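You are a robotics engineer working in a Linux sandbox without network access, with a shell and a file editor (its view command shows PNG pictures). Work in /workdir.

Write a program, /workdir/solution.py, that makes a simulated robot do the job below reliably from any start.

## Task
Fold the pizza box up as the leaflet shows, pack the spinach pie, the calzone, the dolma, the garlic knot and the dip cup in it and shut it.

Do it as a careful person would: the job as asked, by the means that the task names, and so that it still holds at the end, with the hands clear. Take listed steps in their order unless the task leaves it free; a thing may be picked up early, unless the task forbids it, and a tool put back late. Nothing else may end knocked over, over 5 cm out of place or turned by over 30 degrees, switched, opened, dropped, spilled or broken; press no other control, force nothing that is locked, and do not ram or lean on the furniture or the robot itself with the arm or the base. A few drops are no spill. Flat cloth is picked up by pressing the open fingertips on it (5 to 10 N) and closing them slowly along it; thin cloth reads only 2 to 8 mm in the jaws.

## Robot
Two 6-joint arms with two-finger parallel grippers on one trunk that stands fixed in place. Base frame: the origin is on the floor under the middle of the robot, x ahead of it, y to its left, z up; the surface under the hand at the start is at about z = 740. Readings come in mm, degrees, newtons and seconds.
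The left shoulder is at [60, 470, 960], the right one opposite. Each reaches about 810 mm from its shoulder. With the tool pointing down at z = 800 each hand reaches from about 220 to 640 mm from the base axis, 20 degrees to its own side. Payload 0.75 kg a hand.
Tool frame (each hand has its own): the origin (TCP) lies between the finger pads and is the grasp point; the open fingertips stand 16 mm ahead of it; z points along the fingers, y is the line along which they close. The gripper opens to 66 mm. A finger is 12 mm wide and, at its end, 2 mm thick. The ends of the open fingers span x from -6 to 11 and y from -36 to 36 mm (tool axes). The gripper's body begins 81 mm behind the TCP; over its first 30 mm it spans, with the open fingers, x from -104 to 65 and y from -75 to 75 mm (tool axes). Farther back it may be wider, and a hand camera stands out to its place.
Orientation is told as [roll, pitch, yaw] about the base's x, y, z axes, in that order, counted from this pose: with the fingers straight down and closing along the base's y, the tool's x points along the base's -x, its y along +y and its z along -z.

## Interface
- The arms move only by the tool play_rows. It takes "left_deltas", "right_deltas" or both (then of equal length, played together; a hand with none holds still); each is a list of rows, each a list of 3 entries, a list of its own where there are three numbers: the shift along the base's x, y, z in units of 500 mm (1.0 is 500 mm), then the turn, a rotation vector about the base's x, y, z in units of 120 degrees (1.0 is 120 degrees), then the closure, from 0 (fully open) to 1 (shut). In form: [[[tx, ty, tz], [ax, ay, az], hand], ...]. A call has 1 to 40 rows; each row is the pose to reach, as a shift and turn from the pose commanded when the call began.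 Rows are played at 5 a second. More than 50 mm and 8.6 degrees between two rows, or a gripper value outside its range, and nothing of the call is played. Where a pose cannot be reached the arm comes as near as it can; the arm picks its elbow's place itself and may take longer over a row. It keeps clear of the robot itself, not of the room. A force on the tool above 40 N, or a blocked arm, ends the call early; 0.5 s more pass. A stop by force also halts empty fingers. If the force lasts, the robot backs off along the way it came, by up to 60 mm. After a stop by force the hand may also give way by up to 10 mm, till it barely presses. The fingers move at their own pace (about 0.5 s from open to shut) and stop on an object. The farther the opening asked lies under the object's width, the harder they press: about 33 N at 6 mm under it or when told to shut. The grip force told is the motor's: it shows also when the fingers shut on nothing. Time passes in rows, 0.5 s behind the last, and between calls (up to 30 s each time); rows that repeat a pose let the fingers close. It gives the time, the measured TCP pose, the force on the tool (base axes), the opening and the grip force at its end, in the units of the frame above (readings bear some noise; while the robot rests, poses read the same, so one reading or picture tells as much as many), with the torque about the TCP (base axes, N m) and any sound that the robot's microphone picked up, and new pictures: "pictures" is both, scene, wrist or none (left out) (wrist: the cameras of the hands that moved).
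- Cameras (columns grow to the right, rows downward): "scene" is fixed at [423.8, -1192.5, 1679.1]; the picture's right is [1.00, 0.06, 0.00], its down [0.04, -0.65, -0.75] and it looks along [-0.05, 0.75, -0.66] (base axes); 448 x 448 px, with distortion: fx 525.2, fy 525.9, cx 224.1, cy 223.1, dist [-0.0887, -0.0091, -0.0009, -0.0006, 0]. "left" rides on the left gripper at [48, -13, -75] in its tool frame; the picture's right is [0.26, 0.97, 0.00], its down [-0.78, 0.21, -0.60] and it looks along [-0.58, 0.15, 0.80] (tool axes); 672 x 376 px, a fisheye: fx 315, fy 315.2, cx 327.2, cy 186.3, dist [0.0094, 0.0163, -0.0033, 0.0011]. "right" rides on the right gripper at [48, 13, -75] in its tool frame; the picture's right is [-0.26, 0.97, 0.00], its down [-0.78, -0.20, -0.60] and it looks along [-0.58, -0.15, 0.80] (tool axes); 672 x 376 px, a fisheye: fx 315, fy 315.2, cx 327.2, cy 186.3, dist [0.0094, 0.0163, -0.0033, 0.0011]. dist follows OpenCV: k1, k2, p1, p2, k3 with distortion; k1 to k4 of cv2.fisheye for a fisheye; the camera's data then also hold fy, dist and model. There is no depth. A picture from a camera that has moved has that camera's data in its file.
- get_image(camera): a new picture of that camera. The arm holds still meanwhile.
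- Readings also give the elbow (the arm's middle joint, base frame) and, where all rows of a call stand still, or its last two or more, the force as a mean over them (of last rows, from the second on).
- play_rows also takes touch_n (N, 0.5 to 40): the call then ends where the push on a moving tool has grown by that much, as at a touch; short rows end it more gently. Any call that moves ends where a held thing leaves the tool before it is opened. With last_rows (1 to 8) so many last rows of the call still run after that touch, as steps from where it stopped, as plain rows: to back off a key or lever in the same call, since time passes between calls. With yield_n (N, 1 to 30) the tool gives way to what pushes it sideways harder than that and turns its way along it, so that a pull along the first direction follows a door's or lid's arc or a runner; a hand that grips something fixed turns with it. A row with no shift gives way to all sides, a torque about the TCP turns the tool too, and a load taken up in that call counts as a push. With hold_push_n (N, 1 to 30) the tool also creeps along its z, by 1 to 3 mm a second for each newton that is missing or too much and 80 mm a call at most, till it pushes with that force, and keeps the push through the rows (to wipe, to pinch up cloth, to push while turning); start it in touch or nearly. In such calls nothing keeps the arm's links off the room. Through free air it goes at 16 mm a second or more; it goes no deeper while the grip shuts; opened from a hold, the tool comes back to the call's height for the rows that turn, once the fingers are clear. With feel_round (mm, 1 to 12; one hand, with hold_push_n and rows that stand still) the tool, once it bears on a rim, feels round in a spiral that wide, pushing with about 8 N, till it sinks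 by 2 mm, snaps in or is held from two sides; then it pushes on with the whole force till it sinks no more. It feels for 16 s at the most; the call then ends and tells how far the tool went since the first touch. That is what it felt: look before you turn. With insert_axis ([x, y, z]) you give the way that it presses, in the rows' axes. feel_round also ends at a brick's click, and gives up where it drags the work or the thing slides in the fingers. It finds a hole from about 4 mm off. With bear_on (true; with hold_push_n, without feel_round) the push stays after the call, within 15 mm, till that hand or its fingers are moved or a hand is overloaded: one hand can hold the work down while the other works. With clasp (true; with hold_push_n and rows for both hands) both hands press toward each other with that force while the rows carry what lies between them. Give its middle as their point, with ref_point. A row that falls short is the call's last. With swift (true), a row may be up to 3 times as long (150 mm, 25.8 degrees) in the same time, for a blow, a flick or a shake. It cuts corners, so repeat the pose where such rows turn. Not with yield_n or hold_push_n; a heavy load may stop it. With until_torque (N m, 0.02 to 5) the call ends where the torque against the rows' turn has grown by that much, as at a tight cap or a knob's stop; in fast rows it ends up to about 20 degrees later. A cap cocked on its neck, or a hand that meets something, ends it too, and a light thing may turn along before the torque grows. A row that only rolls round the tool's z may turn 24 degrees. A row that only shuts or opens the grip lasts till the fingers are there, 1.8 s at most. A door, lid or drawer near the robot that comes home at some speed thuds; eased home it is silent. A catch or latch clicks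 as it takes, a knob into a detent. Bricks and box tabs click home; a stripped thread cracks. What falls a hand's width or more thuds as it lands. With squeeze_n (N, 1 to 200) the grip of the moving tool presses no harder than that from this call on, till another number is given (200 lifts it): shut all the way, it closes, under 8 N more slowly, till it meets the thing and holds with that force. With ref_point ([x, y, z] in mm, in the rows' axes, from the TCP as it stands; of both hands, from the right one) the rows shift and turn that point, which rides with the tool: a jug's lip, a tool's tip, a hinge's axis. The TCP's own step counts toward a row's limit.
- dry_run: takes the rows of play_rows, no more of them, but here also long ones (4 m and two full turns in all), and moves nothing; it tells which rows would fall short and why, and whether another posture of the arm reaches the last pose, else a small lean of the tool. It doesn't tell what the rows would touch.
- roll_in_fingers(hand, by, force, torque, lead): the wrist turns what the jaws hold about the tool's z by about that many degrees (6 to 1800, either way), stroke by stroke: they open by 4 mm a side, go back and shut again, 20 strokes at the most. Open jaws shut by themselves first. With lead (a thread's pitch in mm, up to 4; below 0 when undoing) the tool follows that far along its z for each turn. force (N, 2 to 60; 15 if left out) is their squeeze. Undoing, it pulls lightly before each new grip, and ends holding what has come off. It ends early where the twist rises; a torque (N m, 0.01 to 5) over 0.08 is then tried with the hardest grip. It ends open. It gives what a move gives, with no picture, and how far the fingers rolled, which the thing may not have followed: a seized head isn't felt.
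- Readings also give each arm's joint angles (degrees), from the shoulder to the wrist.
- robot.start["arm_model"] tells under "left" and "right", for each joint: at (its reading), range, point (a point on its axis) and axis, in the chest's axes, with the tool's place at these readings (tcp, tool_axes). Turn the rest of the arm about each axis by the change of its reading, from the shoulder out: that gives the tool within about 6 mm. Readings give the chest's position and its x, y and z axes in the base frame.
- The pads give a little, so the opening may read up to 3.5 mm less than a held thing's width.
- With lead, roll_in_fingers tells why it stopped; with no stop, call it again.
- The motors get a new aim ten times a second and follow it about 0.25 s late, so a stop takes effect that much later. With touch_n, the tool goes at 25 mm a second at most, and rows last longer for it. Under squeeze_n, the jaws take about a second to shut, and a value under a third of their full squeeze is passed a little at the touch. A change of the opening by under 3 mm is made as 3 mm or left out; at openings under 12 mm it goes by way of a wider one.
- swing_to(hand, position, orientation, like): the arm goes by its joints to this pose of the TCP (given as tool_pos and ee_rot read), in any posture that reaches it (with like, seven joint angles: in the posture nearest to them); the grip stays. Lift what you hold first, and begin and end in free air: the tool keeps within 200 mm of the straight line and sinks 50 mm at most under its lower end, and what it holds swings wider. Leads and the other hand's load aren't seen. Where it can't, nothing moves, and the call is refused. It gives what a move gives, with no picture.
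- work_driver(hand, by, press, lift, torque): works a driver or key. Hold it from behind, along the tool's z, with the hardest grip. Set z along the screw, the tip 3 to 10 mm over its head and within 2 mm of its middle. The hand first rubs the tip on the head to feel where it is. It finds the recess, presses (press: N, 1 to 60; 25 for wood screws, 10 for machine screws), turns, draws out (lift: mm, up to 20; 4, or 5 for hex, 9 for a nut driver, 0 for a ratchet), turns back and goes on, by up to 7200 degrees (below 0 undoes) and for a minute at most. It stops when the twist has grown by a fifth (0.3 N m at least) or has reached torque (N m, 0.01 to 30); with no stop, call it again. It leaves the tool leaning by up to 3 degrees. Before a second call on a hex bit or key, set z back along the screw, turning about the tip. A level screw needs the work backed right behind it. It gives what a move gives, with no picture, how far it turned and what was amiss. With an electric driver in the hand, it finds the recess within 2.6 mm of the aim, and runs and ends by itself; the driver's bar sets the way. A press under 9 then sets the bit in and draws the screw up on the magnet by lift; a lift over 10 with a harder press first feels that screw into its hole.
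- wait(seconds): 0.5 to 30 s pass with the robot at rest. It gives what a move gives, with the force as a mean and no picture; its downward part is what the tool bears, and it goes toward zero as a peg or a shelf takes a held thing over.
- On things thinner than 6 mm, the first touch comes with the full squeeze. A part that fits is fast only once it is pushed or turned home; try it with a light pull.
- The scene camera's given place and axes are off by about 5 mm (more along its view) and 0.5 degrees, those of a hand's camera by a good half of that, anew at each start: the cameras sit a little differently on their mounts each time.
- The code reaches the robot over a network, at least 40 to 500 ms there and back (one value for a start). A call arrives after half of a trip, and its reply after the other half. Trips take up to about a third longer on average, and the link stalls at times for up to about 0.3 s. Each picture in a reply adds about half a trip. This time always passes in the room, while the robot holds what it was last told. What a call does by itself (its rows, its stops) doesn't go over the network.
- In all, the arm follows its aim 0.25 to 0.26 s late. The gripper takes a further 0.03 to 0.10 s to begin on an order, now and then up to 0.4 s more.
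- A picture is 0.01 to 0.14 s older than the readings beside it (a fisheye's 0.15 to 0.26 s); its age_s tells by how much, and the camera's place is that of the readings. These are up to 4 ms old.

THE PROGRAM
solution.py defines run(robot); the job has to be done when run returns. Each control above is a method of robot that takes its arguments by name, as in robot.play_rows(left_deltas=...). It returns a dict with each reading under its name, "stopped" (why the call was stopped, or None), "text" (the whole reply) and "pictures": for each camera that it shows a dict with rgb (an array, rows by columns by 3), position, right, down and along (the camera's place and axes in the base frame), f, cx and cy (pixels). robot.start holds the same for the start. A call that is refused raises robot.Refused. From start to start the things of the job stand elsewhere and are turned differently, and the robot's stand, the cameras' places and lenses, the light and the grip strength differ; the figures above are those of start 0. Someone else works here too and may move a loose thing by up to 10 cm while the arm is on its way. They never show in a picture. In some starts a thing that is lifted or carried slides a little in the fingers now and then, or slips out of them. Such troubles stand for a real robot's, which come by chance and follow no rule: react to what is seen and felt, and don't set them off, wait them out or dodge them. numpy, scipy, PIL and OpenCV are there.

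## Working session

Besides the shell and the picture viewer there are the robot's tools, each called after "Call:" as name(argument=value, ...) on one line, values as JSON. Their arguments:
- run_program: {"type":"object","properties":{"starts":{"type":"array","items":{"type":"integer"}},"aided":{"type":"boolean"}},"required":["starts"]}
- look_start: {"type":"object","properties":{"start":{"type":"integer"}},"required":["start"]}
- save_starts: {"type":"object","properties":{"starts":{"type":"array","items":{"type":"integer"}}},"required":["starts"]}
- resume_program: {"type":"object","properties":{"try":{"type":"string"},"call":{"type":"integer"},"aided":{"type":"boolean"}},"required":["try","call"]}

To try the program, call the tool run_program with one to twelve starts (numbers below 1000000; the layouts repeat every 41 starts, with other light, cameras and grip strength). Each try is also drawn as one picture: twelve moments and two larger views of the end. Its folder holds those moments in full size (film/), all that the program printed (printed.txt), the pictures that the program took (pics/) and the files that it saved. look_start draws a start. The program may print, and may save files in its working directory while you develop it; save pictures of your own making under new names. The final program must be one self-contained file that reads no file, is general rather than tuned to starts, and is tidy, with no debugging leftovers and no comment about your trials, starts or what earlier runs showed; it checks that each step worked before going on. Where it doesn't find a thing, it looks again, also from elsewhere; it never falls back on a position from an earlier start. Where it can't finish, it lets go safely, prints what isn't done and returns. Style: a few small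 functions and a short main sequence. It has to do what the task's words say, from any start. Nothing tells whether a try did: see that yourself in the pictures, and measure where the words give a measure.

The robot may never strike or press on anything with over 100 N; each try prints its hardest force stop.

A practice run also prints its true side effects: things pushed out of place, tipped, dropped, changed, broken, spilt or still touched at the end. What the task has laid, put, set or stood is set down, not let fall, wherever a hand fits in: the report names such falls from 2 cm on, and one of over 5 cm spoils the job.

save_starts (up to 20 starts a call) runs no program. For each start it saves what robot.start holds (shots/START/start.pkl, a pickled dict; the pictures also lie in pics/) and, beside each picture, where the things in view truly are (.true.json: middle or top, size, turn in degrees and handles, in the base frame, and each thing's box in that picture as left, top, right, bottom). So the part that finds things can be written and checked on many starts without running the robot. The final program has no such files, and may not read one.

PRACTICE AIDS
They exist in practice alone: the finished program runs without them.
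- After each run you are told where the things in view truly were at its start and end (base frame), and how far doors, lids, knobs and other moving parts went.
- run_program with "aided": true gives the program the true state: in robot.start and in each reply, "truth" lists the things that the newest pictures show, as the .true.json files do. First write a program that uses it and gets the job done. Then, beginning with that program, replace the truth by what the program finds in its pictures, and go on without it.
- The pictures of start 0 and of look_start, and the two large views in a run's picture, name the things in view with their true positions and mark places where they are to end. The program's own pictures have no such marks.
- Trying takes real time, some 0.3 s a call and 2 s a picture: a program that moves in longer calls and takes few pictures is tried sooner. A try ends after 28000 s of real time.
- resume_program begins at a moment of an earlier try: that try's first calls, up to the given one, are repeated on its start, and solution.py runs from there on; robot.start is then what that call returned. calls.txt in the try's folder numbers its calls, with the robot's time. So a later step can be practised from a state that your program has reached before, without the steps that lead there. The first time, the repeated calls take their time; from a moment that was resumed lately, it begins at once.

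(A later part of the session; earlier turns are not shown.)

```bash
cd /workdir; ls; wc -l src/*.py dev/*.py; cat src/a_head.py src/b_arm.py
```

```text
dev
pics
runs
shots
solution.py
src
start0
    50 src/a_head.py
   108 src/b_arm.py
    69 src/c_view.py
    85 src/d_box.py
   159 src/e_fit.py
    93 src/e_food.py
   149 src/f_move.py
   123 src/g_job.py
    40 src/h_room.py
   177 src/i_food.py
   250 src/j_fold.py
    95 src/k_shut.py
    62 src/l_main.py
   144 dev/bot.py
    39 dev/core.py
    23 dev/dry.py
     2 dev/ed.py
    60 dev/fit0.py
    46 dev/fit1.py
    85 dev/geo.py
    24 dev/kin.py
    22 dev/lib0.py
    76 dev/m.py
    20 dev/m41.py
    39 dev/m56.py
    23 dev/maps.py
    45 dev/mock.py
    46 dev/mock2.py
    15 dev/mont.py
    18 dev/st.py
    22 dev/st2.py
   175 dev/steps.py
   175 dev/steps56.py
    24 dev/t1.py
    26 dev/t10.py
    39 dev/t11.py
    31 dev/t12.py
    14 dev/t13.py
    30 dev/t14.py
    21 dev/t15.py
    14 dev/t16.py
    24 dev/t2.py
    20 dev/t20.py
    11 dev/t21.py
    20 dev/t22.py
     9 dev/t3.py
    20 dev/t4.py
    30 dev/t5.py
    10 dev/t6.py
    20 dev/t7.py
    18 dev/t8.py
    11 dev/t9.py
     6 dev/tr.py
    16 dev/u1.py
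    57 dev/u2.py
    13 dev/u3.py
     6 dev/u4.py
    20 dev/u5.py
     9 dev/u6.py
     7 dev/w1.py
    13 dev/w2.py
     9 dev/w3.py
    28 dev/wrap.py
  3135 total
"""Fold a pizza box from its flat blank, pack five things in it and shut it.

Units are mm, degrees and newtons. All is planned in the table frame: the base frame raised to the table top
and, where the blank's front points to the right, mirrored, so that the front always lies toward +y. The
"front" arm stands on that side, the "rear" arm on the lid's. The box frame has its origin in the middle of the
box's floor, x toward the side that is far from the robot and y toward the front wall.
"""
import re
from collections import namedtuple
from copy import deepcopy
from itertools import product

import cv2
import numpy as np
from scipy.optimize import linear_sum_assignment
from scipy.spatial.transform import Rotation

X, Y, Z = np.eye(3)
NONE = np.zeros(3)
TABLE = 740 * Z
DOWN = np.diag([-1., 1, -1])    # the tool's axes with the fingers down, closing along y
TIP = np.array([2.5, 0, 16])    # the middle between the fingertips, in the tool frame
OPEN = 66


class Trouble(Exception):
    """A step cannot go on as planned."""


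def unit(v):
    return v / (np.linalg.norm(v, axis=-1, keepdims=True) + 1e-12)


def cos_sin(angle):
    return np.cos(np.radians(angle)), np.sin(np.radians(angle))


def turn(rotvec):
    return cv2.Rodrigues(np.radians(rotvec, dtype=float))[0]


def rotvec(R):
    return Rotation.from_matrix(R).as_rotvec(degrees=True)


def hand(yaw, lean_x=0, lean_y=0):
    """The tool pointing down, turned by yaw, its upper end then leaned toward +x and +y."""
    return turn([-lean_y, lean_x, 0]) @ turn(yaw * Z) @ DOWN


# ---------------------------------------------------------------- arms

UPPER_ARM, FOREARM, WRIST_TO_TCP = np.array([59.5, 0, 300]), 300, 199.7
GIVE = np.array([.8, .2, .28, .7, .35, 1.])    # how far each joint gives, degrees per N m


class Arm:
    """One arm: its kinematics, where its readings are off, and how it trails its commands."""

    # Errors of the readings: joint zeros, shift of the base, joint flex under weight, camera's shift and turn.
    SPREAD = np.array([3] * 6 + [7] * 3 + [.001, .3, .5, .5, .5, .001] + [4] * 3 + [.3] * 3)

    def __init__(self, side, mirror, reply):
        self.side, self.name = side, 'left' if side * mirror > 0 else 'right'
        self.flip = np.diag([1., mirror, 1])
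        self.shoulder = np.array([60., 470 * side, 220])
        self.error = np.zeros(len(self.SPREAD))
        self.read(reply)
        self.opening = min(self.width, OPEN)
        self.halt()

    def read(self, reply):
        R = Rotation.from_euler('xyz', reply[self.name + '_ee_rot'], degrees=True).as_matrix() @ DOWN
        self.told = self.flip @ (reply[self.name + '_tool_pos'] - TABLE), self.flip @ R @ self.flip
        self.q = self.joints(*self.told)[0]
        self.width, self.posture = reply[self.name + '_width'], reply[self.name + '_joint angles']

    def halt(self):
        """Go on from where the arm has got to. Its command is then only guessed, till it is anchored."""
        self.goal, self.force, self.q_goal, self.heading = self.tip(), NONE, self.q, np.zeros(6)
        self.sent, self.adrift = self.chain(self.q - self.sag(self.q))[:2], True

    def joints(self, tcp, R):
        """The joint angles for a pose, and how far inside its limits the arm stays (negative: outside)."""
        w = tcp - WRIST_TO_TCP * R[:, 2] - self.shoulder
        upper, crook = np.linalg.norm(UPPER_ARM), np.arctan2(UPPER_ARM[0], UPPER_ARM[2])
        bend = np.arccos(np.clip((w @ w - upper ** 2 - FOREARM ** 2) / (2 * upper * FOREARM), -1, 1))
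        lift = np.arctan2(np.hypot(*w[:2]), w[2]) - np.arctan2(FOREARM * np.sin(bend), upper + FOREARM * np.cos(bend))
        q = np.degrees([np.arctan2(w[1], w[0]), lift - crook, bend + crook])
        W = (turn(q[0] * Z) @ turn((q[1] + q[2]) * Y)).T @ R
        q = np.r_[q, np.degrees([np.arctan2(W[1, 2], W[0, 2]), np.arccos(W[2, 2]), np.arctan2(W[2, 1], -W[2, 0])])]
        return q, min(upper + FOREARM - 6 - np.linalg.norm(w), 69.5 - q[1], 125 - q[4], q[4] - 8, 172 - abs(q[5]))

    def chain(self, q):
        """The tool's pose at these joint angles, each joint's axis, and a point on that axis."""
        p, R, axes, points = self.shoulder, np.eye(3), [], []
        for angle, axis, link in zip(q, (Z, Y, Y, Z, Y, Z), (NONE, UPPER_ARM, FOREARM * Z, NONE, NONE, NONE)):
            axes.append(R @ axis)
            points.append(p)
            R = R @ turn(angle * axis)
            p = p + R @ link
        return p + WRIST_TO_TCP * R[:, 2], R, np.array(axes), np.array(points)

    def weight(self, q):
        """The torque (N m) that the links' weight puts on each joint."""
        _, R, axes, points = self.chain(q)
        middles = np.array([(points[1] + points[2]) / 2, (points[2] + points[3]) / 2, points[3] + 100 * R[:, 2]])
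        borne = np.triu(np.tile([7.85, 6.87, 8.83], (3, 1)))[[0, 0, 1, 2, 2, 2]]
        lever = (borne @ middles - borne.sum(1, keepdims=True) * points) / 1000
        return lever[:, 0] * axes[:, 1] - lever[:, 1] * axes[:, 0]

    def sag(self, q):
        return self.weight(q) * [0, .11, .23, .1, .22, 0] + [0, .2, -.2, 0, -.08, 0]

    def true_pose(self, q, error):
        p, R = self.chain(q + error[:6] + error[9:15] * self.weight(q))[:2]
        return p + error[6:9], R

    def tip(self):
        p, R = self.true_pose(self.q, self.error)
        return p + R @ TIP, R

    def solve(self, tip, R):
        """The joint readings with which the fingertips are truly at a pose, and the room left to the limits."""
        q = self.joints(tip - R @ TIP - self.error[6:9], R)[0] - self.error[:6]
        q = q - self.error[9:15] * self.weight(q)
        room = self.joints(tip - R @ TIP - self.error[6:9], R)[1]
        return q, min(room, 69.5 - q[1], 125 - q[4], 172 - abs(q[5]))

    def aim(self, tip, R, force):
        """The command that, against sag and friction, brings the fingertips to a pose and pushes there."""
        q, room = self.solve(tip, R)
        if room < 0:
            raise Trouble(f'the {self.name} arm does not reach {tip.round()}')
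        self.heading, self.q_goal = np.clip(self.heading + (q - self.q_goal) / .08, -1, 1), q
        friction = self.weight(q) * [0, .07, .11, 0, 0, 0] + [.1, .25, .03, .15, .17, .15]
        axes, points = self.chain(q)[2:]
        push = np.cross(axes, tip - points) @ force / 1000
        return self.chain(q + GIVE * push - self.sag(q) + friction * self.heading)[:2]

    def camera(self, view, error):
        p, R = self.true_pose(view.q, error)
        return p + R @ (view.mount[0] + error[15:18]), R @ turn(error[18:]) @ view.mount[1]


class Tripod:
    """What carries the scene camera."""

    SPREAD = np.array([7] * 3 + [.6] * 3)
    name, q, told = 'scene', None, (NONE, np.eye(3))

    def __init__(self, mirror):
        self.flip, self.error = np.diag([1., mirror, 1]), np.zeros(6)

    def camera(self, view, error):
        return view.mount[0] + error[:3], turn(error[3:]) @ view.mount[1]
```

```bash
cd /workdir; cat src/f_move.py src/h_room.py
```

```text
# ---------------------------------------------------------------- motion

# A waypoint: the fingertips' place, the tool's axes, the opening (None: as it is) and the force to push with.
Way = namedtuple('Way', 'tip R opening force', defaults=(None, NONE))


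def by_finger(point, R, side, opening, force=NONE):
    """The waypoint that puts the inner tip of one finger, the one toward `side`, on a point."""
    corner = [np.clip(-100 * R[2, 0], -6, 6), np.sign(R[:, 1] @ side) * opening / 2, 0]
    return Way(point - R @ corner, R, opening, force)


def between(start, end, count):
    """`count` even steps from one pose to another."""
    twist = rotvec(end[1] @ start[1].T)
    return [(start[0] + (end[0] - start[0]) * k, turn(twist * k) @ start[1]) for k in np.arange(1, count + 1) / count]


def steps_needed(start, end, mm, degrees):
    return int(max(np.linalg.norm(end[0] - start[0]) / mm, np.linalg.norm(rotvec(end[1] @ start[1].T)) / degrees) + .9999)


class Hands:
    """Moves the arms by waypoints given in one frame."""

    def __init__(self, robot, arms, frame=(NONE, np.eye(3))):
        self.robot, self.arms, (self.origin, self.axes) = robot, arms, frame

    def outward(self, tip, R):
        return self.origin + self.axes @ tip, self.axes @ R

    def inward(self, tip, R):
        return self.axes.T @ (tip - self.origin), self.axes.T @ R

    def goal(self, arm):
        return Way(*self.inward(*arm.goal), None, self.axes.T @ arm.force)

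    def miss(self, arm):
        """How far the fingertips are from where they were sent."""
        return self.axes.T @ (arm.tip()[0] - arm.goal[0])

    def note(self, reply):
        for arm in self.arms:
            arm.read(reply)
        return reply

    def wait(self, seconds):
        self.note(self.robot.wait(seconds=seconds))

    def anchor(self, arm):
        """Rows count from the last command: make that known by giving it as an absolute pose, in free air."""
        p, R = arm.flip @ arm.sent[0] + TABLE, Rotation.from_matrix(arm.flip @ arm.sent[1] @ arm.flip @ DOWN)
        self.note(self.robot.swing_to(hand=arm.name, position=p.tolist(), like=list(arm.posture),
                                      orientation=R.as_euler('xyz', degrees=True).tolist()))
        arm.adrift = False

    def play(self, rows, carrying=False, **options):
        """Play rows of (TCP, axes, opening) for each arm, in as many calls as it takes."""
        heard = ''
        while True:
            fine = {arm: [] for arm in rows}
            for row in zip(*rows.values()):
                last = [done[-1] if done else arm.sent for arm, done in fine.items()]
                count = max(1, *(steps_needed(a, b, 48, 8.4) for a, b in zip(last, row)))
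                for done, a, b in zip(fine.values(), last, row):
                    done += [(*pose, b[2]) for pose in between(a, b, count)]
            total = len(next(iter(fine.values())))
            played, call = min(total, 40), dict(options, **({'pictures': 'none'} if total > 40 else {}))
            for arm, done in fine.items():
                call[arm.name + '_deltas'] = [
                    [(arm.flip @ (p - arm.sent[0]) / 500).tolist(),
                     (rotvec(arm.flip @ R @ arm.sent[1].T @ arm.flip) / 120).tolist(), float(1 - opening / OPEN)]
                    for p, R, opening in done[:played]]
                arm.sent = done[played - 1][:2]
            reply = self.note(self.robot.play_rows(**call))
            heard += reply.get('heard') or ''
            if 'left the tool' in (reply['stopped'] or '') and not carrying:
                played = min(int(re.search(r'row (\d+)', reply['stopped'])[1]), total - 1)
                for arm in rows:
                    arm.sent, arm.adrift = arm.told, True
            elif reply['stopped']:
                for arm in rows:
                    arm.halt()
                raise Trouble(reply['stopped'])
            if played == total:
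                return dict(reply, heard=heard)
            rows = {arm: done[played:] for arm, done in fine.items()}

    def move_both(self, plans, step=25, twist=6, hold=0, **options):
        """Take each arm through its waypoints, in rows of at most `step` mm and `twist` degrees."""
        rows = {arm: [] for arm in plans}
        for ways in zip(*plans.values()):
            ends = [(*self.outward(way.tip, way.R), self.axes @ way.force) for way in ways]
            count = max(max(steps_needed(arm.goal, end, step, twist), int(np.linalg.norm(end[2] - arm.force) / 3 + .999), 1)
                        for arm, end in zip(plans, ends))
            for arm, way, end in zip(plans, ways, ends):
                if way.opening is not None:
                    arm.opening = np.clip(way.opening, 0, OPEN)
                forces = np.linspace(arm.force, end[2], count + 1)[1:]
                rows[arm] += [(*arm.aim(*pose, f), arm.opening) for pose, f in zip(between(arm.goal, end, count), forces)]
                arm.goal, arm.force = end[:2], end[2]
        return self.play({arm: done + done[-1:] * hold for arm, done in rows.items()}, **options)

    def move(self, arm, *ways, **options):
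        return self.move_both({arm: ways}, **options)

    def move_against(self, arm, holder, *ways, **options):
        """Move one arm while the other, which holds the box down, takes up a share of its push."""
        grip = self.goal(holder)
        holds = [grip._replace(force=grip.force * Z - .55 * way.force * (X + Y)) for way in ways]
        return self.move_both({arm: ways, holder: holds}, **options)

    def leaned(self, arm, tip, R):
        """R, leaned toward the arm's shoulder as far as the reach asks."""
        p, Q = self.outward(tip, R)
        axis = unit(np.cross(Z, arm.shoulder - p))
        for angle in range(50):
            if arm.solve(p, turn(angle * axis) @ Q)[1] > 2:
                return self.axes.T @ turn(angle * axis) @ Q
        return R

    def travel(self, arm, way, height=85, **options):
        """Ease off, rise to `height`, swing over by the joints and come down at a waypoint."""
        here, ways = self.goal(arm), []
        if arm.force.any():
            ways += [Way(here.tip + rise * Z, here.R) for rise in (0, 2, 6, 12)]
        start, end = (np.r_[tip[:2], max(tip[2], height)] for tip in (here.tip, way.tip))
        poses = [(start, self.leaned(arm, start, here.R)), (end, self.leaned(arm, end, way.R))]
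        if here.tip[2] < height - 12:
            ways.append(Way(*poses[0]))
        if arm.adrift:
            self.move(arm, *ways, Way(*poses[0]))
            self.anchor(arm)
            ways = []
        first, last = (arm.joints(p - R @ TIP, R)[0] for p, R in (self.outward(*pose) for pose in poses))
        count = int(max(abs(last - first).max() / 6, np.linalg.norm(end - start) / 35)) + 1
        for k in np.arange(1, count + 1) / count:
            p, R = arm.chain(first + (last - first) * k)[:2]
            tip, R = self.inward(p + R @ TIP, R)
            tip[2] = start[2] + (end[2] - start[2]) * k
            ways.append(Way(tip, self.leaned(arm, tip, R), way.opening))
        return self.move(arm, *ways, way, step=35, twist=7.5, **options)

    def press(self, arm, x, y, R, force, opening=0):
        """Set the fingertips on the card and bear on it."""
        self.travel(arm, Way([x, y, 20], R, opening))
        self.move(arm, Way([x, y, 9], R), Way([x, y, 4], R, None, -force * Z), step=5, hold=2)


# ---------------------------------------------------------------- room for the hand

PLATFORM_X, PLATFORM_Z = 182, 100    # the robot's own stand reaches this far over the table
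BANDS = (6, 27, 53, PLATFORM_Z, 170)    # heights from which on the room is charted


def hand_points(way):
    """Points on the fingers and on the underside of the gripper's body."""
    fingers = [(2.5 + x * (6 + back / 10), s * (way.opening / 2 + y * min(2 + .47 * back, 22)), 16 - back)
               for back in range(0, 97, 6) for x in (-1, 0, 1) for y in (0, .33, .67, 1) for s in (1, -1)]
    body = [grid(np.linspace(*xs, 9), np.linspace(-y, y, 9), z).reshape(-1, 3)
            for xs, y, z in (((-28, 28), 75, -81.), ((-104, 70), 30, -81.), ((40, 70), 30, -65.))]
    return way.tip + (np.vstack([fingers, *body]) - TIP) @ way.R.T


class Room:
    """How far points are, sideways, from the box's walls, the foods, the stand and what stands behind the box."""

    STEP = 2

    def __init__(self, job, without=None):
        behind = cv2.resize(np.uint8(~job.ground & (MAP[..., 0] > 500)), None, fx=2, fy=2, interpolation=cv2.INTER_NEAREST)
        foods = [footprint(name, pose) + 25 * Z for name, pose in job.foods.items() if name != without]
        self.maps = []
        for level in BANDS:
            taken = np.roll(behind, int(.3 * level / self.STEP), axis=0)
            taken[:PLATFORM_X // self.STEP] = level < PLATFORM_Z
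            for outline in job.box.faces() + foods:
                if outline[:, 2].max() > level:
                    cv2.fillPoly(taken, [self.cells(outline)[:, ::-1].copy()], 1)
            self.maps.append(self.STEP * cv2.distanceTransform(1 - taken, cv2.DIST_L2, 5) - 1)
        self.maps = np.array(self.maps)

    def cells(self, points):
        return np.int32(np.clip((points - MAP[0, 0])[:, :2] / self.STEP + .5, 0, np.array(MAP.shape[:2]) * 2 - 1))

    def around(self, points):
        return self.maps[(np.searchsorted(BANDS[1:], points[:, 2]), *self.cells(points).T)].min()
```

```bash
cd /workdir; cat src/j_fold.py
```

```text
# ---------------------------------------------------------------- sliding the box

# Where the box's floor is brought to, so that the arms reach the work.
OUTER, INNER, CENTRAL = (396, 135), (355, 135), (392, 30)


def drag(job, place):
    """Slide the box to a place and square it, with one hand on its floor and one on its lid."""
    hands, room, plans = job.table, Room(job), {}
    poses = np.linspace(job.box.pose, [*place, 0], 9)
    for arm, ys in ((job.front, (50, 20, 75)), (job.rear, (-230, -270, -300))):
        R, options = hand(-90 * arm.side, 0, 10 * arm.side), []
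        for x, y in product((0, 35, -35, 70, -70), ys):
            tips = [np.array([*pose[:2], 4]) + turn(pose[2] * Z) @ [x, y, 0] for pose in poses]
            ways = [Way(tip, hands.leaned(arm, tip, R), 0) for tip in tips]
            lean = max(np.linalg.norm(rotvec(way.R @ R.T)) for way in ways)
            options.append((lean + abs(x) / 10 + abs(y - ys[0]) / 10 + 3 * max(20 - room.around(hand_points(ways[0])), 0), ways))
        ways = min(options, key=lambda option: option[0])[1]
        hands.press(arm, *ways[0].tip[:2], ways[0].R, 8)
        plans[arm] = [b._replace(force=2.8 * unit(b.tip - a.tip) - 8 * Z) for a, b in zip(ways, ways[1:])]
    job.box.pose = poses[-1]
    hands.move_both(plans, step=12, hold=2)
    hands.move_both({arm: [ways[-1]._replace(force=-2 * Z), Way(ways[-1].tip + 25 * Z, ways[-1].R)] for arm, ways in plans.items()})


def bring(job, place):
    """Have the box lie square at a place, with nothing in the way."""
    for _ in range(5):
        clear_table(job)
        if (abs(job.box.pose - [*place, 0]) < [6, 14, 2]).all():
            return
        drag(job, place)
        job.locate()


# ---------------------------------------------------------------- folding

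# worker: 1 for the front arm; spot: where along the crease it works; length: of the panel; moment (N mm) that
# bends the crease; push against the edge that lets the finger lift it; bend: how far it is bent over so as to
# spring back to `rest`; least: the angle that will do; hold: where the other hand bears down (x, y, yaw, lean, opening).
Fold = namedtuple('Fold', 'place worker spot length moment push bend rest least hold')
FOLDS = {
    'near side': Fold(OUTER, 1, 5, 49.2, 250, 14, 151, 90, 86, (25, -30, 90, -33, OPEN)),
    'far side': Fold(INNER, 1, 5, 49.2, 250, 14, 151, 90, 86, (-25, -30, 90, -33, OPEN)),
    'far wing': Fold(INNER, -1, -255, 39.5, 230, 16, 156, 95, 90, (-35, -230, -90, 33, 56)),
    'flap': Fold(INNER, -1, 0, 40, 220, 16, 98, 62, 48, (0, -190, -90, 28, 56)),
    'near wing': Fold(OUTER, -1, -255, 39.5, 230, 16, 156, 95, 90, (27, -230, -90, 35, 50))}
SPRING_BACK = .65    # the share of a further bend that stays


class Crease:
    """Folds one panel up from the table with one fingertip, while the other hand holds the box down."""

    def __init__(self, job, name):
        self.fold, self.hands, self.out = FOLDS[name], job.hands, PANELS[name].out
        self.worker, self.holder = job.arms[::self.fold.worker]
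        self.sideways = abs(self.out[0]) * self.fold.worker * Y    # along the crease, away from the other hand
        self.root = self.out * (self.out @ PANELS[name].hinge) + self.fold.spot * abs(np.cross(Z, self.out))
        self.length, self.lift = self.fold.length, self.fold.moment / self.fold.length

    def axes(self, outward, sideways=0):
        return hand(-90 * abs(self.out[0]), *(outward * self.out + sideways * self.sideways)[:2])

    def way(self, r, z, R, opening, force=NONE):
        return by_finger(self.root + r * self.out + z * Z, R, self.out, opening, force)

    def force(self, angle, inward, onward):
        c, s = cos_sin(angle)
        return onward * (c * Z - s * self.out) - inward * (c * self.out + s * Z)

    def on_face(self, angle, opening, r, share=1):
        """The fingertip on the panel's outer face, bending it further."""
        c, s = cos_sin(angle)
        onward = self.lift * (.9 + angle / 300) + np.clip((angle - 130) / 2, 0, 8 * (self.length > 45))
        return self.way(r * c + 1.5 * s, r * s + 1.5 - 1.5 * c, self.axes(11, 12), opening, share * self.force(angle, 0, onward))

    def move(self, *ways, **options):
        self.hands.move_against(self.worker, self.holder, *ways, **options)

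    def hold_down(self):
        x, y, yaw, lean, opening = self.fold.hold
        self.hands.press(self.holder, x, y, self.hands.leaned(self.holder, np.array([x, y, 4]), hand(yaw, 0, lean)), 22, opening)

    def seat(self, R, opening, r):
        """Set the finger on the table, push it against the panel's edge, and take that as the true place."""
        self.hands.travel(self.worker, self.way(self.length + 6, 20, R, opening), height=max(20, self.hands.goal(self.worker).tip[2].clip(0, 85)))
        self.move(self.way(self.length + 6, 8, R, opening), step=8)
        self.move(self.way(self.length + 6, 0, R, opening, -4 * Z), step=3, hold=1)
        self.move(self.way(r, 0, R, opening, -self.fold.push * self.out - 2 * Z), hold=2)
        self.root = self.root + np.clip(self.hands.miss(self.worker) * abs(self.out + Z), -5, 5)

    def raise_edge(self):
        """Lift the edge by friction, far enough for a fingertip to get under it afterward."""
        R, L = self.axes(8), self.length
        self.seat(R, 58, L)
        self.move(*[self.way(*(L * np.array(cos_sin(a))), R, 58, self.force(a, self.fold.push, min(a / 16, 1) * self.lift))
                    for a in (0, 0, 6, 14, 23, 32, 38)], step=12, hold=1)
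        self.move(self.way(L + 8, L / 2, R, 58), step=8)

    def sweep(self, bend):
        """Get under the raised edge and carry the panel over."""
        R, L, ways = self.axes(11, 12), self.length, []
        self.root = self.root + self.sideways * (30 if L > 45 else 10)
        self.seat(R, 60, L - 1)
        for a in (10, 15, *range(20, 90, 10)):
            c, s = cos_sin(a)
            force = self.force(a, self.fold.push * np.clip((75 - a) / 50, 0, 1), self.lift * (.9 + a / 300))
            ways.append(self.way(L * c + 1.5 * s - 1, np.clip(L * s - 7 - a / 15, 0, L - 16), R, 60, force))
        self.bend_over(ways + [self.on_face(a, 20 if a > 90 else 40, L - 16) for a in (*np.arange(90, bend, 10), bend)], bend)

    def press_over(self, angle, bend):
        """Bend a panel that already stands, with shut fingers."""
        r = self.length - 14
        self.root = self.root + self.sideways * (30 if self.length > 45 else 0)
        self.hands.travel(self.worker, self.way(r * cos_sin(angle)[0] + 18, r * cos_sin(angle)[1] - 3, self.axes(11, 12), 0))
        self.bend_over([self.on_face(a, 0, r, np.clip((a - angle + 10) / 40, 0, 1))
                        for a in (*np.arange(angle, bend, 10), bend)], bend)

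    def bend_over(self, ways, bend):
        """Bend, give the crease time to set, and let it come back gently."""
        self.move(*ways, step=6, hold=1)
        self.hands.wait(15)
        back = [way._replace(force=.3 * way.force) for way in ways[::-1][:max(1, int(bend - 95) // 10)]]
        self.move(*back, self.way(0, self.length + 25, ways[-1].R, ways[-1].opening), step=8)


def ears_of(name):
    return [ear for ear in CREASES if 'ear' in ear.split() and PANELS[ear].parent == name]


def fold_up(job, name):
    """Fold a side, a wing or the flap up, by the strokes that its present angle calls for."""
    fold = FOLDS[name]
    bring(job, fold.place)
    crease, angle = Crease(job, name), job.box.angle[name]
    short = fold.rest - angle
    bend = min(job.bent[name] + short / SPRING_BACK, 166) if name in job.bent and short < 15 else job.bent.get(name, fold.bend)
    crease.hold_down()
    if angle < 8:
        crease.raise_edge()
    if angle < 45:
        crease.sweep(bend)
    else:
        crease.press_over(angle, bend)
    job.bent[name], job.box.angle[name] = bend, fold.rest
    job.box.angle.update(dict.fromkeys(ears_of(name), -35))    # bent over, a side pushes its ears outward


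def fold_ear(job, name):
    """Pinch an ear of a standing side and swing it into the box."""
    bring(job, INNER)
    hands, arm = job.hands, job.front
    sx, sy = np.sign(PANELS[name].hinge[:2])
    height, start, bend, rest = 35, max(job.box.angle[name], -30), (148 if sy > 0 else 158), (88 if sy > 0 else 94)
    root = np.array([sx * (92 + height * cos_sin(job.box.angle[PANELS[name].parent])[0]), sy * 93.3, height])

    def way(angle, opening, rise=0):
        tip = root + turn(sx * sy * angle * Z) @ [0, sy * 39, rise]
        return Way(tip, hands.leaned(arm, tip, hand(sx * sy * (angle - 90))), opening)

    if not job.rear.force.any():
        x, y = (0, -40) if sy > 0 else (0, -235)
        hands.press(job.rear, x, y, hands.leaned(job.rear, np.array([x, y, 4]), hand(-90, 0, -30)), 15)
    hands.travel(arm, way(start, 53, 35))
    hands.move(arm, way(start, 53), way(start + 3, 33), way(start + 6, 16), step=10, hold=1)
    hands.move(arm, way(start + 10, 0), hold=4, squeeze_n=15)
    if arm.width > 1:
        hands.move(arm, *[way(a, 0) for a in (*np.arange(start + 20, bend, 15), bend)], hold=2)
        hands.wait(12)
        if arm.width > 1:
            job.felt.add(name)
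        hands.move(arm, way(120, 0), way(100, 0), way(rest, 0))
        job.box.angle[name] = rest
    here = hands.goal(arm)
    hands.move(arm, *[Way(here.tip, here.R, 16)] * 3, Way(here.tip + 45 * Z, hands.leaned(arm, here.tip + 45 * Z, here.R)), squeeze_n=200)


def on_inner_wall(wall, top, inner, r):
    """A point on the inner wall's outer face at these crease angles, the wall's direction and its normal."""
    def heading(angle):
        return np.array([0, *cos_sin(angle)])

    total = wall + top + inner
    point = np.array([0, 96.6, 1.5]) + 48.9 * heading(wall) + 6.8 * heading(wall + top) + r * heading(total)
    return point + 1.5 * heading(total - 90), heading(total), heading(total + 90)


def raise_front_edge(hands, arm):
    """Lift the inner wall's edge by friction."""
    R, ways = hand(0, 0, 8), []
    hands.travel(arm, by_finger([0, 203, 20], R, Y, 58))
    hands.move(arm, by_finger([0, 203, 8], R, Y, 58), step=6, hold=1)
    hands.move(arm, by_finger([0, 203, -1.5], R, Y, 58), step=3, hold=2)
    hands.move(arm, by_finger([0, 197.5, -1.5], R, Y, 58, -14 * Y), hold=3)
    for total in (4, 9, 16, 24, 32, 40, 48, 56):
        inner = min(.42 * total, 14)
        point, along, normal = on_inner_wall(.4 * inner, total - 1.4 * inner, inner, 45.7)
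        ways.append(by_finger(point - Z, R, Y, 58, 5 * min(total / 32, 1) * normal - 14 * along))
    hands.move(arm, *ways, step=4, hold=1)
    hands.move(arm, by_finger([0, 208, 50], R, Y, 58), step=6)


def roll_front(hands, arm):
    """Get under the raised edge, stand the front wall up and roll the inner wall over the ears."""
    def push(wall, top, inner, r, lean, opening, force, drop=0):
        point, _, normal = on_inner_wall(wall, top, inner, r)
        point = point + [0, 2 * (wall + top + inner < 150), -drop]
        opening = (99 - point[1]) / cos_sin(lean)[0] if opening is None else opening    # the other finger backs the wall
        return by_finger(point, hand(0, 0, lean), -Y, min(opening, 64), force * normal)

    hands.move(arm, *[Way([0, y, z], hand(0, 0, 32), 0) for y, z in ((212, 25), (210, .5), (196, .5))], step=8)
    hands.move(arm, *[push(*angles, 46, 32, 0, 2.5, 12) for angles in ((2, 17, 3), (12, 24, 6), (25, 28, 10), (42, 30, 12))], step=6)
    hands.move(arm, push(55, 32, 12, 34, 30, 20, 3), push(70, 36, 12, 34, 30, 40, 3), push(83, 42, 12, 34, 30, 60, 3), step=6, hold=1)
    hands.move(arm, push(87, 55, 13, 34, 28, 55, 3.5), push(87, 66, 14, 34, 26, None, 3.5), step=4, hold=1)
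    hands.move(arm, *[push(88, *row, None, 4.5) for row in ((78, 14, 36, 24), (90, 16, 38, 20), (94, 30, 41, 12),
                                                             (94, 45, 42, 6), (95, 62, 43, 4))], step=4, hold=1)
    hands.move(arm, by_finger([0, 72, 4], hand(0, 0, 4), -Y, 27, -7 * Z), step=3, hold=2)


def lock_front(hands, arm):
    """Squeeze the double wall and rock it till its tabs click into the floor; tells whether they did."""
    R = hand(0, 0, -4)
    hands.move(arm, by_finger([0, 72, 4], R, -Y, 28), step=3, hold=1)
    heard = hands.move(arm, *[by_finger([0, y, 4], R, -Y, 101 - y, 2 * Y) for y in (78, 84)],
                       Way([0, 95, 4], R, 0, -4 * Z), step=2, hold=3)['heard']
    for lean in (-10, 8, -10, 8, -10):
        heard += hands.move(arm, Way([0, 94, 5], hand(0, 0, lean), 0, -10 * Z), twist=3, hold=2)['heard']
        if lean < 0 and 'click' in heard:
            break
    hands.move(arm, Way([0, 93.2, 10], hand(0), 26), Way([0, 93.2, 75], hand(0)))
    hands.move(arm, Way([0, 91, 62], hand(60), 0), Way([0, 91, 53], hand(60)))
    heard += hands.move(arm, Way([0, 91, 52], hand(60), 0, -22 * Z), hold=3)['heard']
    hands.move(arm, Way([0, 92, 52], hand(60)), Way([0, 92, 80], hand(60)))
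    return 'click' in heard


FRONT = ('front wall', 'wall top', 'inner wall')


def fold_front(job):
    bring(job, INNER)
    hands = job.hands
    hands.press(job.rear, 0, -45, hands.leaned(job.rear, np.array([0, -45, 4]), hand(-90, 0, -25)), 15)
    raise_front_edge(hands, job.front)
    roll_front(hands, job.front)
    job.box.angle.update(dict.fromkeys(FRONT, 90))
    if lock_front(hands, job.front):
        job.felt.update(FRONT)
```

```bash
cd /workdir; cat src/k_shut.py src/l_main.py src/g_job.py src/d_box.py
```

```text
# ---------------------------------------------------------------- shutting

def toward_back(angle):
    return np.array([0, -cos_sin(angle)[0], cos_sin(angle)[1]])


def on_lid(wall, lid, r):
    """The point of the lid that is r from its crease, at these angles of back wall and lid."""
    return np.array([0, -96.7, 1.5]) + 49 * toward_back(wall) + r * toward_back(wall + lid)


def behind_lid(wall, lid, r, lean=-45, force=0):
    """Fingertips against the lid's outer face."""
    R, normal = hand(90, 0, lean), toward_back(wall + lid + 90)
    tip = on_lid(wall, lid, 183) + (183 - r) * R[:, 2] if wall + lid < 45 else on_lid(wall, lid, r)
    return Way(tip - 1.5 * normal + 6 * R[:, 0] * np.clip((135 - wall - lid) / 30, -1, 1), R, 53, force * normal)


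def raise_lid(hands, arm, flap):
    """Lift the lid by its flap till it stays up far enough for the fingers to get under it."""
    def pinch(total, opening):
        c, s = cos_sin(total)
        force = min(total / 14, 1) * (3 * np.array([0, c, -s]) + 1.6 * np.array([0, s, c]))
        return Way(on_lid(.4 * total, .6 * total, 183) + 10 * toward_back(total + flap), hand(0, 0, flap - 90 + total), opening, force)

    start, end = pinch(0, 36), pinch(15, 0)._replace(force=NONE)
    hands.travel(arm, start._replace(tip=start.tip - 45 * start.R[:, 2]))
    hands.move(arm, start, step=10)
    hands.move(arm, pinch(0, 0), hold=4, squeeze_n=15)
    hands.move(arm, *[pinch(total, 0) for total in (10, 20, 30, 40, 52)], hold=1)
    hands.wait(4)
    hands.move(arm, pinch(40, 0), pinch(28, 0), end, *[end._replace(opening=33)] * 3,
               Way(end.tip - 50 * end.R[:, 2], end.R), squeeze_n=200)


def swing_lid_over(hands, arm, holder):
    R = hand(90, 0, -45)
    hands.travel(arm, Way([0, -375, 60], R, 53), height=150)
    hands.move(arm, Way([0, -365, 12], R), Way([0, -305, 10], R), behind_lid(3, 20, 150), step=12)
    grip = hands.goal(holder)._replace(force=-8 * Z - 2 * Y)
    ways = [behind_lid(*row) for row in ((10, 20, 145), (20, 20, 145), (30, 20, 145), (45, 20, 130, -55), (60, 20, 100, -68),
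                                         (75, 25, 85, -70), (90, 30, 80, -70), (90, 45, 75, -55, 4), (90, 55, 65, -42, 5),
                                         (90, 64, 60, -35, 6))]
    hands.move_both({arm: ways, holder: [grip] * len(ways)}, step=12)


def tuck_flap(hands, arm, presser):
    """Push the flap's edge back over the front wall and let it slide down the fingers as the lid is pressed."""
    R = hand(0, 0, 38)

    def both(y, z, push, lid, press, **options):
        hands.move_both({arm: [Way([0, y, z], R, 0, -push * Y)], presser: [behind_lid(90, lid, 65, -35, press)]}, **options)

    both(125, 57, 0, 66, 4, step=8)
    both(95, 56, 1.5, 66, 4.75, step=4, hold=1)
    both(81, 56, 4, 66, 6, step=4, hold=1)
    for lid, press in ((74, 6), (80, 8), (84, 10)):
        both(81, 56, 4, lid, press, step=3, hold=1)
    both(92, 58, 0, 86, 12, step=4)
    both(110, 62, 0, 88, 12, step=4, hold=1)


def press_lid(hands, arm, presser):
    R = hand(0, 0, 25)
    hands.move(arm, Way([0, 110, 90], R), Way([0, 70, 90], R))
    hands.move_both({arm: [Way([0, 72, 70], R, 0), Way([0, 74, 52], R, 0, -12 * Z)],
                     presser: [behind_lid(90, 90, 65, -35, 4)] * 2}, step=5, hold=2)
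    tip, Q = hands.goal(presser)[:2]
    hands.move(presser, Way(tip, Q), Way(tip + 40 * Z, Q), Way(tip + [0, -150, 100], Q))
    hands.wait(15)
    hands.move(arm, Way([0, 74, 54], R), Way([0, 74, 70], R))


def is_shut(job):
    return job.box.angle['back wall'] + job.box.angle['lid'] > 174


def shut(job):
    bring(job, CENTRAL)
    hands, front, rear = job.hands, job.front, job.rear
    grip = Way(np.array([-45, 93.2, 36]), hand(0, -50, 0))
    hands.travel(front, grip._replace(tip=grip.tip + 39 * Z, opening=30))
    hands.move(front, grip, step=10, hold=1)
    hands.move(front, grip._replace(opening=0), hold=4, squeeze_n=200)
    hands.move(front, grip._replace(force=-8 * Z), hold=1)
    raise_lid(hands, rear, min(job.box.angle['flap'], 63))
    job.box.angle.update({'back wall': 90, 'lid': 90, 'flap': 87})
    swing_lid_over(hands, rear, front)
    away = grip.tip - 40 * grip.R[:, 2]
    hands.move(front, grip, *[grip._replace(opening=20)] * 3, Way(away, grip.R), Way(away + 60 * Y, grip.R),
               Way([-40, 220, 110], hand(0, -10, 0)), Way([0, 190, 110], hand(0, 10, 25)), Way([0, 150, 110], hand(0, 0, 45), 0))
    tuck_flap(hands, front, rear)
    press_lid(hands, front, rear)


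# ---------------------------------------------------------------- the job

# what: for the report; act: does it; done: tells whether it is done; moves: the creases that it may change.
Step = namedtuple('Step', 'what act done moves')


def stages():
    """The leaflet's steps in their order, in groups that are checked together."""
    def standing(name):
        return Step(f'fold the {name} up', lambda job: fold_up(job, name),
                    lambda job: job.box.angle[name] >= FOLDS[name].least, [name, *ears_of(name)])

    def ear(name):
        return Step(f'fold the {name} in', lambda job: fold_ear(job, name),
                    lambda job: name in job.felt and job.box.angle[name] > 60, [name])

    def food(name):
        return Step(f'pack the {name}', lambda job: pack(job, name), lambda job: packed(job, name), [])

    return [[Step('bring the blank within reach', measure_arms, lambda job: job.measured, [])],
            [standing('near side'), standing('far side')],
            [ear('near back ear'), ear('far back ear'), ear('near front ear'), ear('far front ear')],
            [Step('roll the front wall in', fold_front, lambda job: job.felt.issuperset(FRONT), FRONT)],
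            [standing('far wing'), standing('flap'), standing('near wing')],
            [Step('centre the box', lambda job: bring(job, CENTRAL), lambda job: job.box.pose[1] < CENTRAL[1] + 20, [])],
            [food(name) for name in SLOTS],
            [Step('shut the lid', shut, is_shut, ['back wall', 'lid'])]]


def measure_arms(job):
    """Lay the blank at the work place and look at it from the postures that the work needs."""
    bring(job, OUTER)
    job.locate(poses=CLOSE, learn=True)
    job.measured = True


def attempt(job, step):
    try:
        step.act(job)
    except Trouble as trouble:
        print(f'{step.what}: {trouble}')
        let_go(job)
    job.locate(step.moves)


def achieve(job, stage, tries=5):
    """Do the first step that is not done and look at the result, till all of the stage is done."""
    tried = []
    while step := next((step for step in stage if not step.done(job)), None):
        if tried.count(step) == tries:
            raise Trouble(f'could not {step.what} in {tries} tries')
        tried.append(step)
        attempt(job, step)


def let_go(job):
    """Open the fingers a little and draw both hands back along themselves."""
    for arm in job.arms:
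        tip, R = arm.goal
        if tip[2] < 80:
            clear = tip - 45 * R[:, 2]
            job.table.move(arm, Way(tip, R, arm.width + 8), Way(tip, R), Way(clear, job.table.leaned(arm, clear, R)), step=8, squeeze_n=200)
# ---------------------------------------------------------------- looking

# Poses from which the front hand looks, as (x, y, z, yaw, lean toward x, lean toward y); the rear one mirrors them.
ASIDE = (330, 420, 240, 0, 25, 0)
SURVEY = ((340, 170, 240, 0, 25, 0), (420, 200, 220, -150, -15, 0), (400, 330, 220, -90, 0, -15),
          (380, 300, 220, 70, 0, 15), ASIDE)
SURVEY_AGAIN = ((300, 300, 240, 30, 15, 0), (440, 420, 220, -120, -10, -10), (430, 460, 220, 20, 10, 10), ASIDE)
# These are counted from the middle of the blank.
MIDDLE = -80 * Y
LOOKOUT = (0, 250, 170, -90, 0, -10)
CLOSE = ((-60, 200, 90, 0, -10, 25), (20, 140, 110, 30, -30, 10), (0, 110, 100, 90, 0, 25), (0, 50, 120, -90, 0, 35),
         (40, 170, 110, -160, 10, 10), (90, 200, 100, -90, 10, 15), (-80, 210, 100, -60, -20, 10), LOOKOUT)
ASKEW = ((-70, 170, 170, -50, 0, 10), (60, 200, 170, -130, 0, 0), LOOKOUT)
WIDE, NARROW = (45, 35, 25, 16, 10, 6, 4, 3, 3), (20, 14, 9, 6, 4, 3, 3)    # how far edges are sought, round by round


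class Job:
    """The robot, and what it knows of the box, the foods and the table."""

    def __init__(self, robot, reply, mirror):
        self.robot = robot
        self.arms = self.front, self.rear = Arm(1, mirror, reply), Arm(-1, mirror, reply)
        self.scene, self.mirror = Tripod(mirror), mirror
        self.gauge = Gauge([*self.arms, self.scene])
        self.box, self.foods, self.ground = Box(), {}, None
        self.bent = {}    # how far each crease has been bent at the most
        self.felt = set()    # creases that the fingers know to be folded
        self.measured = False

    @property
    def table(self):
        return Hands(self.robot, self.arms)

    @property
    def hands(self):
        return Hands(self.robot, self.arms, self.box.frame())

    def stand(self, hands, arm, pose, about=NONE, **options):
        x, y, z, yaw, lean_x, lean_y = pose
        tip = about + [x, arm.side * y, z]
        R = hands.leaned(arm, tip, hand(arm.side * yaw, lean_x, arm.side * lean_y))
        return hands.travel(arm, Way(tip, R, OPEN), height=self.box.height() + 36, **options)

    def pictures(self, poses, about_box=False):
        """Views of both hands from these poses, and the scene camera's."""
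        hands, about = (self.hands, MIDDLE) if about_box else (self.table, NONE)
        order = sorted(self.arms, key=lambda arm: arm.force[2] < -1)
        if len(poses) > 1:
            for arm in order:
                self.stand(hands, arm, poses[-1], about)
        views = [View(self.stand(hands, arm, pose, about, hold=2, pictures='wrist')['pictures'][arm.name], arm)
                 for arm in order for pose in poses]
        return views + [View(self.robot.get_image(camera='scene')['pictures']['scene'], self.scene)]

    def fit_box(self, views, changed=(), yaws=(), learn=False):
        """Fit the box to the views, after a search over these yaws if any; tells whether it fits well."""
        box = deepcopy(self.box)
        if len(yaws):
            box.pose = search(box, views, yaws)
        for name in [name for name in changed if name not in self.felt]:
            scan_crease(box, name, views)
        doubt = {name: 8 if name in changed else 2 if abs(angle) > 3 else .2 for name, angle in box.angle.items()}
        if 'inner wall' in self.felt:
            doubt.update({'wall top': .2, 'inner wall': .2})
        support, knowledge = self.gauge.fit(box, views, doubt, WIDE if len(yaws) else NARROW)
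        self.quality = support.sum(), misfit(box, views)
        if support.sum() < 35 * len(views) or misfit(box, views) > .02:
            return False
        self.box = box
        if learn:
            self.gauge.learn(*knowledge)
        return True

    def locate(self, changed=(), poses=(LOOKOUT,), learn=False):
        """Find where the box lies now and how the named creases stand."""
        for poses, about_box in ((poses, True), (ASKEW, True), (SURVEY, False)):
            views = self.pictures(poses, about_box)
            around = self.box.pose[2] + np.arange(-40, 41, 4)
            if (self.fit_box(views, changed, learn=learn) or self.fit_box(views, changed, around, learn)
                    or self.fit_box(views, [name for name in CREASES if name not in self.felt], around)):
                return views
        raise Trouble('the box is not to be seen')

    def seek_foods(self, names, views=()):
        """Find the named foods, in these views or else in new ones."""
        missing, views = set(names), list(views)
        for poses in ([()] if views else []) + [SURVEY, SURVEY_AGAIN]:
            views = (self.pictures(poses) if poses else []) + views
            found = find_foods(list(KINDS), views, self.box)
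            self.foods.update(found)
            missing -= set(found)
            if not missing:
                return
        raise Trouble('not to be seen: ' + ', '.join(missing))

    def chart_ground(self, views):
        """Note where the table top is free to be seen, or lies under the blank or a food."""
        ground = np.uint8(sum(sample(view.table, view.project(MAP)) for view in views) > .9)
        for outline in self.box.faces() + [footprint(*food) for food in self.foods.items()]:
            cv2.fillPoly(ground, [np.int32((outline - MAP[0, 0])[:, 1::-1] / MAP_STEP + .5)], 1)
        ground = cv2.morphologyEx(ground, cv2.MORPH_OPEN, np.ones((3, 3)))
        self.ground = cv2.morphologyEx(ground, cv2.MORPH_CLOSE, np.ones((11, 11))) > 0


def survey(robot, reply, mirror=1):
    """Look over the table: find the blank and the foods, and take the measure of arms and cameras."""
    job, views = Job(robot, reply, mirror), []
    for poses in (SURVEY, SURVEY_AGAIN):
        views += job.pictures(poses)
        if poses is SURVEY:
            for arm in job.arms:
                job.gauge.sight_fingers([view for view in views if view.carrier is arm])
        if job.fit_box(views, yaws=range(-180, 180, 5), learn=True):
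            break
    else:
        raise Trouble('the blank is not to be seen')
    if abs(job.box.pose[2]) > 90 and mirror > 0:
        return survey(robot, robot.wait(seconds=.5), -1)
    job.seek_foods(KINDS, views)
    job.chart_ground(views)
    return job


# ---------------------------------------------------------------- the box

Panel = namedtuple('Panel', 'parent hinge out rim along')


def panel(parent, out, corners):
    """A panel of the flat blank. Its first corner lies on its crease; `out` points away from that."""
    corners = np.array([(x, y, 1.5) for x, y in corners])
    rim, along = [], []
    for a, b in zip(corners, np.roll(corners, -1, 0)):
        count = int(np.linalg.norm(b - a) / 6) + 1
        rim += list(np.linspace(a, b, count, endpoint=False))
        along += [NONE] + [unit(b - a)] * (count - 1)
    return Panel(parent, corners[0], out, np.array(rim), np.array(along))


def blank():
    def across(*half):
        return half + tuple((-x, y) for x, y in half[::-1])

    panels = {
        'floor': panel(None, X, across((91.5, -96.7), (91.5, 96.6))),
        'front wall': panel('floor', Y, across((91.5, 96.6), (91.5, 145.5))),
        'wall top': panel('front wall', Y, across((87.6, 145.5), (87.6, 152.3))),
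        'inner wall': panel('wall top', Y, across((87.6, 152.3), (87.6, 198), (67, 198), (64, 201), (34, 201), (31, 198))),
        'back wall': panel('floor', -Y, across((91.5, -96.7), (91.5, -145.7))),
        'lid': panel('back wall', -Y, across((87, -145.7), (87, -328.5))),
        'flap': panel('lid', -Y, across((84.3, -328.5), (74.3, -368.5)))}
    for s, name in ((1, 'far'), (-1, 'near')):
        for part, parent, out, corners in (
                ('side', 'floor', s * X, ((91.5, -93.3), (140.7, -93.3), (140.7, 93.3), (91.5, 93.3))),
                ('front ear', name + ' side', Y, ((94, 93.3), (138.7, 93.3), (138.7, 136.5), (127.5, 151.6), (94, 151.6))),
                ('back ear', name + ' side', -Y, ((94, -93.3), (138.7, -93.3), (138.7, -133.5), (127.5, -148.6), (94, -148.6))),
                ('wing', 'lid', s * X, ((87, -147), (99.5, -156), (111.5, -168.3), (120.8, -183), (126.6, -198),
                                        (126.6, -304), (87, -323.5)))):
            panels[f'{name} {part}'] = panel(parent, out, [(s * x, y) for x, y in corners])
    return panels


PANELS = blank()
CREASES = list(PANELS)[1:]


class Box:
    """Where the box lies and how far each crease is folded."""

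    def __init__(self, x=0., y=0., yaw=0.):
        self.pose = np.array([x, y, yaw], float)
        self.angle = dict.fromkeys(CREASES, 0.)

    def frame(self):
        return np.array([*self.pose[:2], 0]), turn(self.pose[2] * Z)

    def placed(self, frame=None):
        """For each panel, the shift and turn that take it from the flat blank to where it is now."""
        moves = {'floor': frame or self.frame()}
        for name in CREASES:
            part = PANELS[name]
            shift, R = moves[part.parent]
            fold = turn(self.angle[name] * np.cross(part.out, Z))
            moves[name] = shift + R @ (part.hinge - fold @ part.hinge), R @ fold
        return moves

    def faces(self, frame=None):
        return [shift + (PANELS[name].rim + half * Z) @ R.T
                for name, (shift, R) in self.placed(frame).items() for half in (-1.5, 1.5)]

    def height(self):
        return max(49, *(face[:, 2].max() for face in self.faces()))

    def rims(self):
        """Points on the panels' rims: place, direction, panel's normal, and motion per degree of each crease."""
        moves, rows = self.placed(), []
        for name, (shift, R) in moves.items():
            points = shift + PANELS[name].rim @ R.T
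            motion, carrier = np.zeros((len(points), len(CREASES), 3)), name
            while carrier != 'floor':
                part, (origin, Q) = PANELS[carrier], moves[carrier]
                axis = np.radians(Q @ np.cross(part.out, Z))
                motion[:, CREASES.index(carrier)] = np.cross(axis, points - origin - Q @ part.hinge)
                carrier = part.parent
            rows.append((points, PANELS[name].along @ R.T, np.tile(R[:, 2], (len(points), 1)), motion))
        return [np.concatenate(column) for column in zip(*rows)]
```

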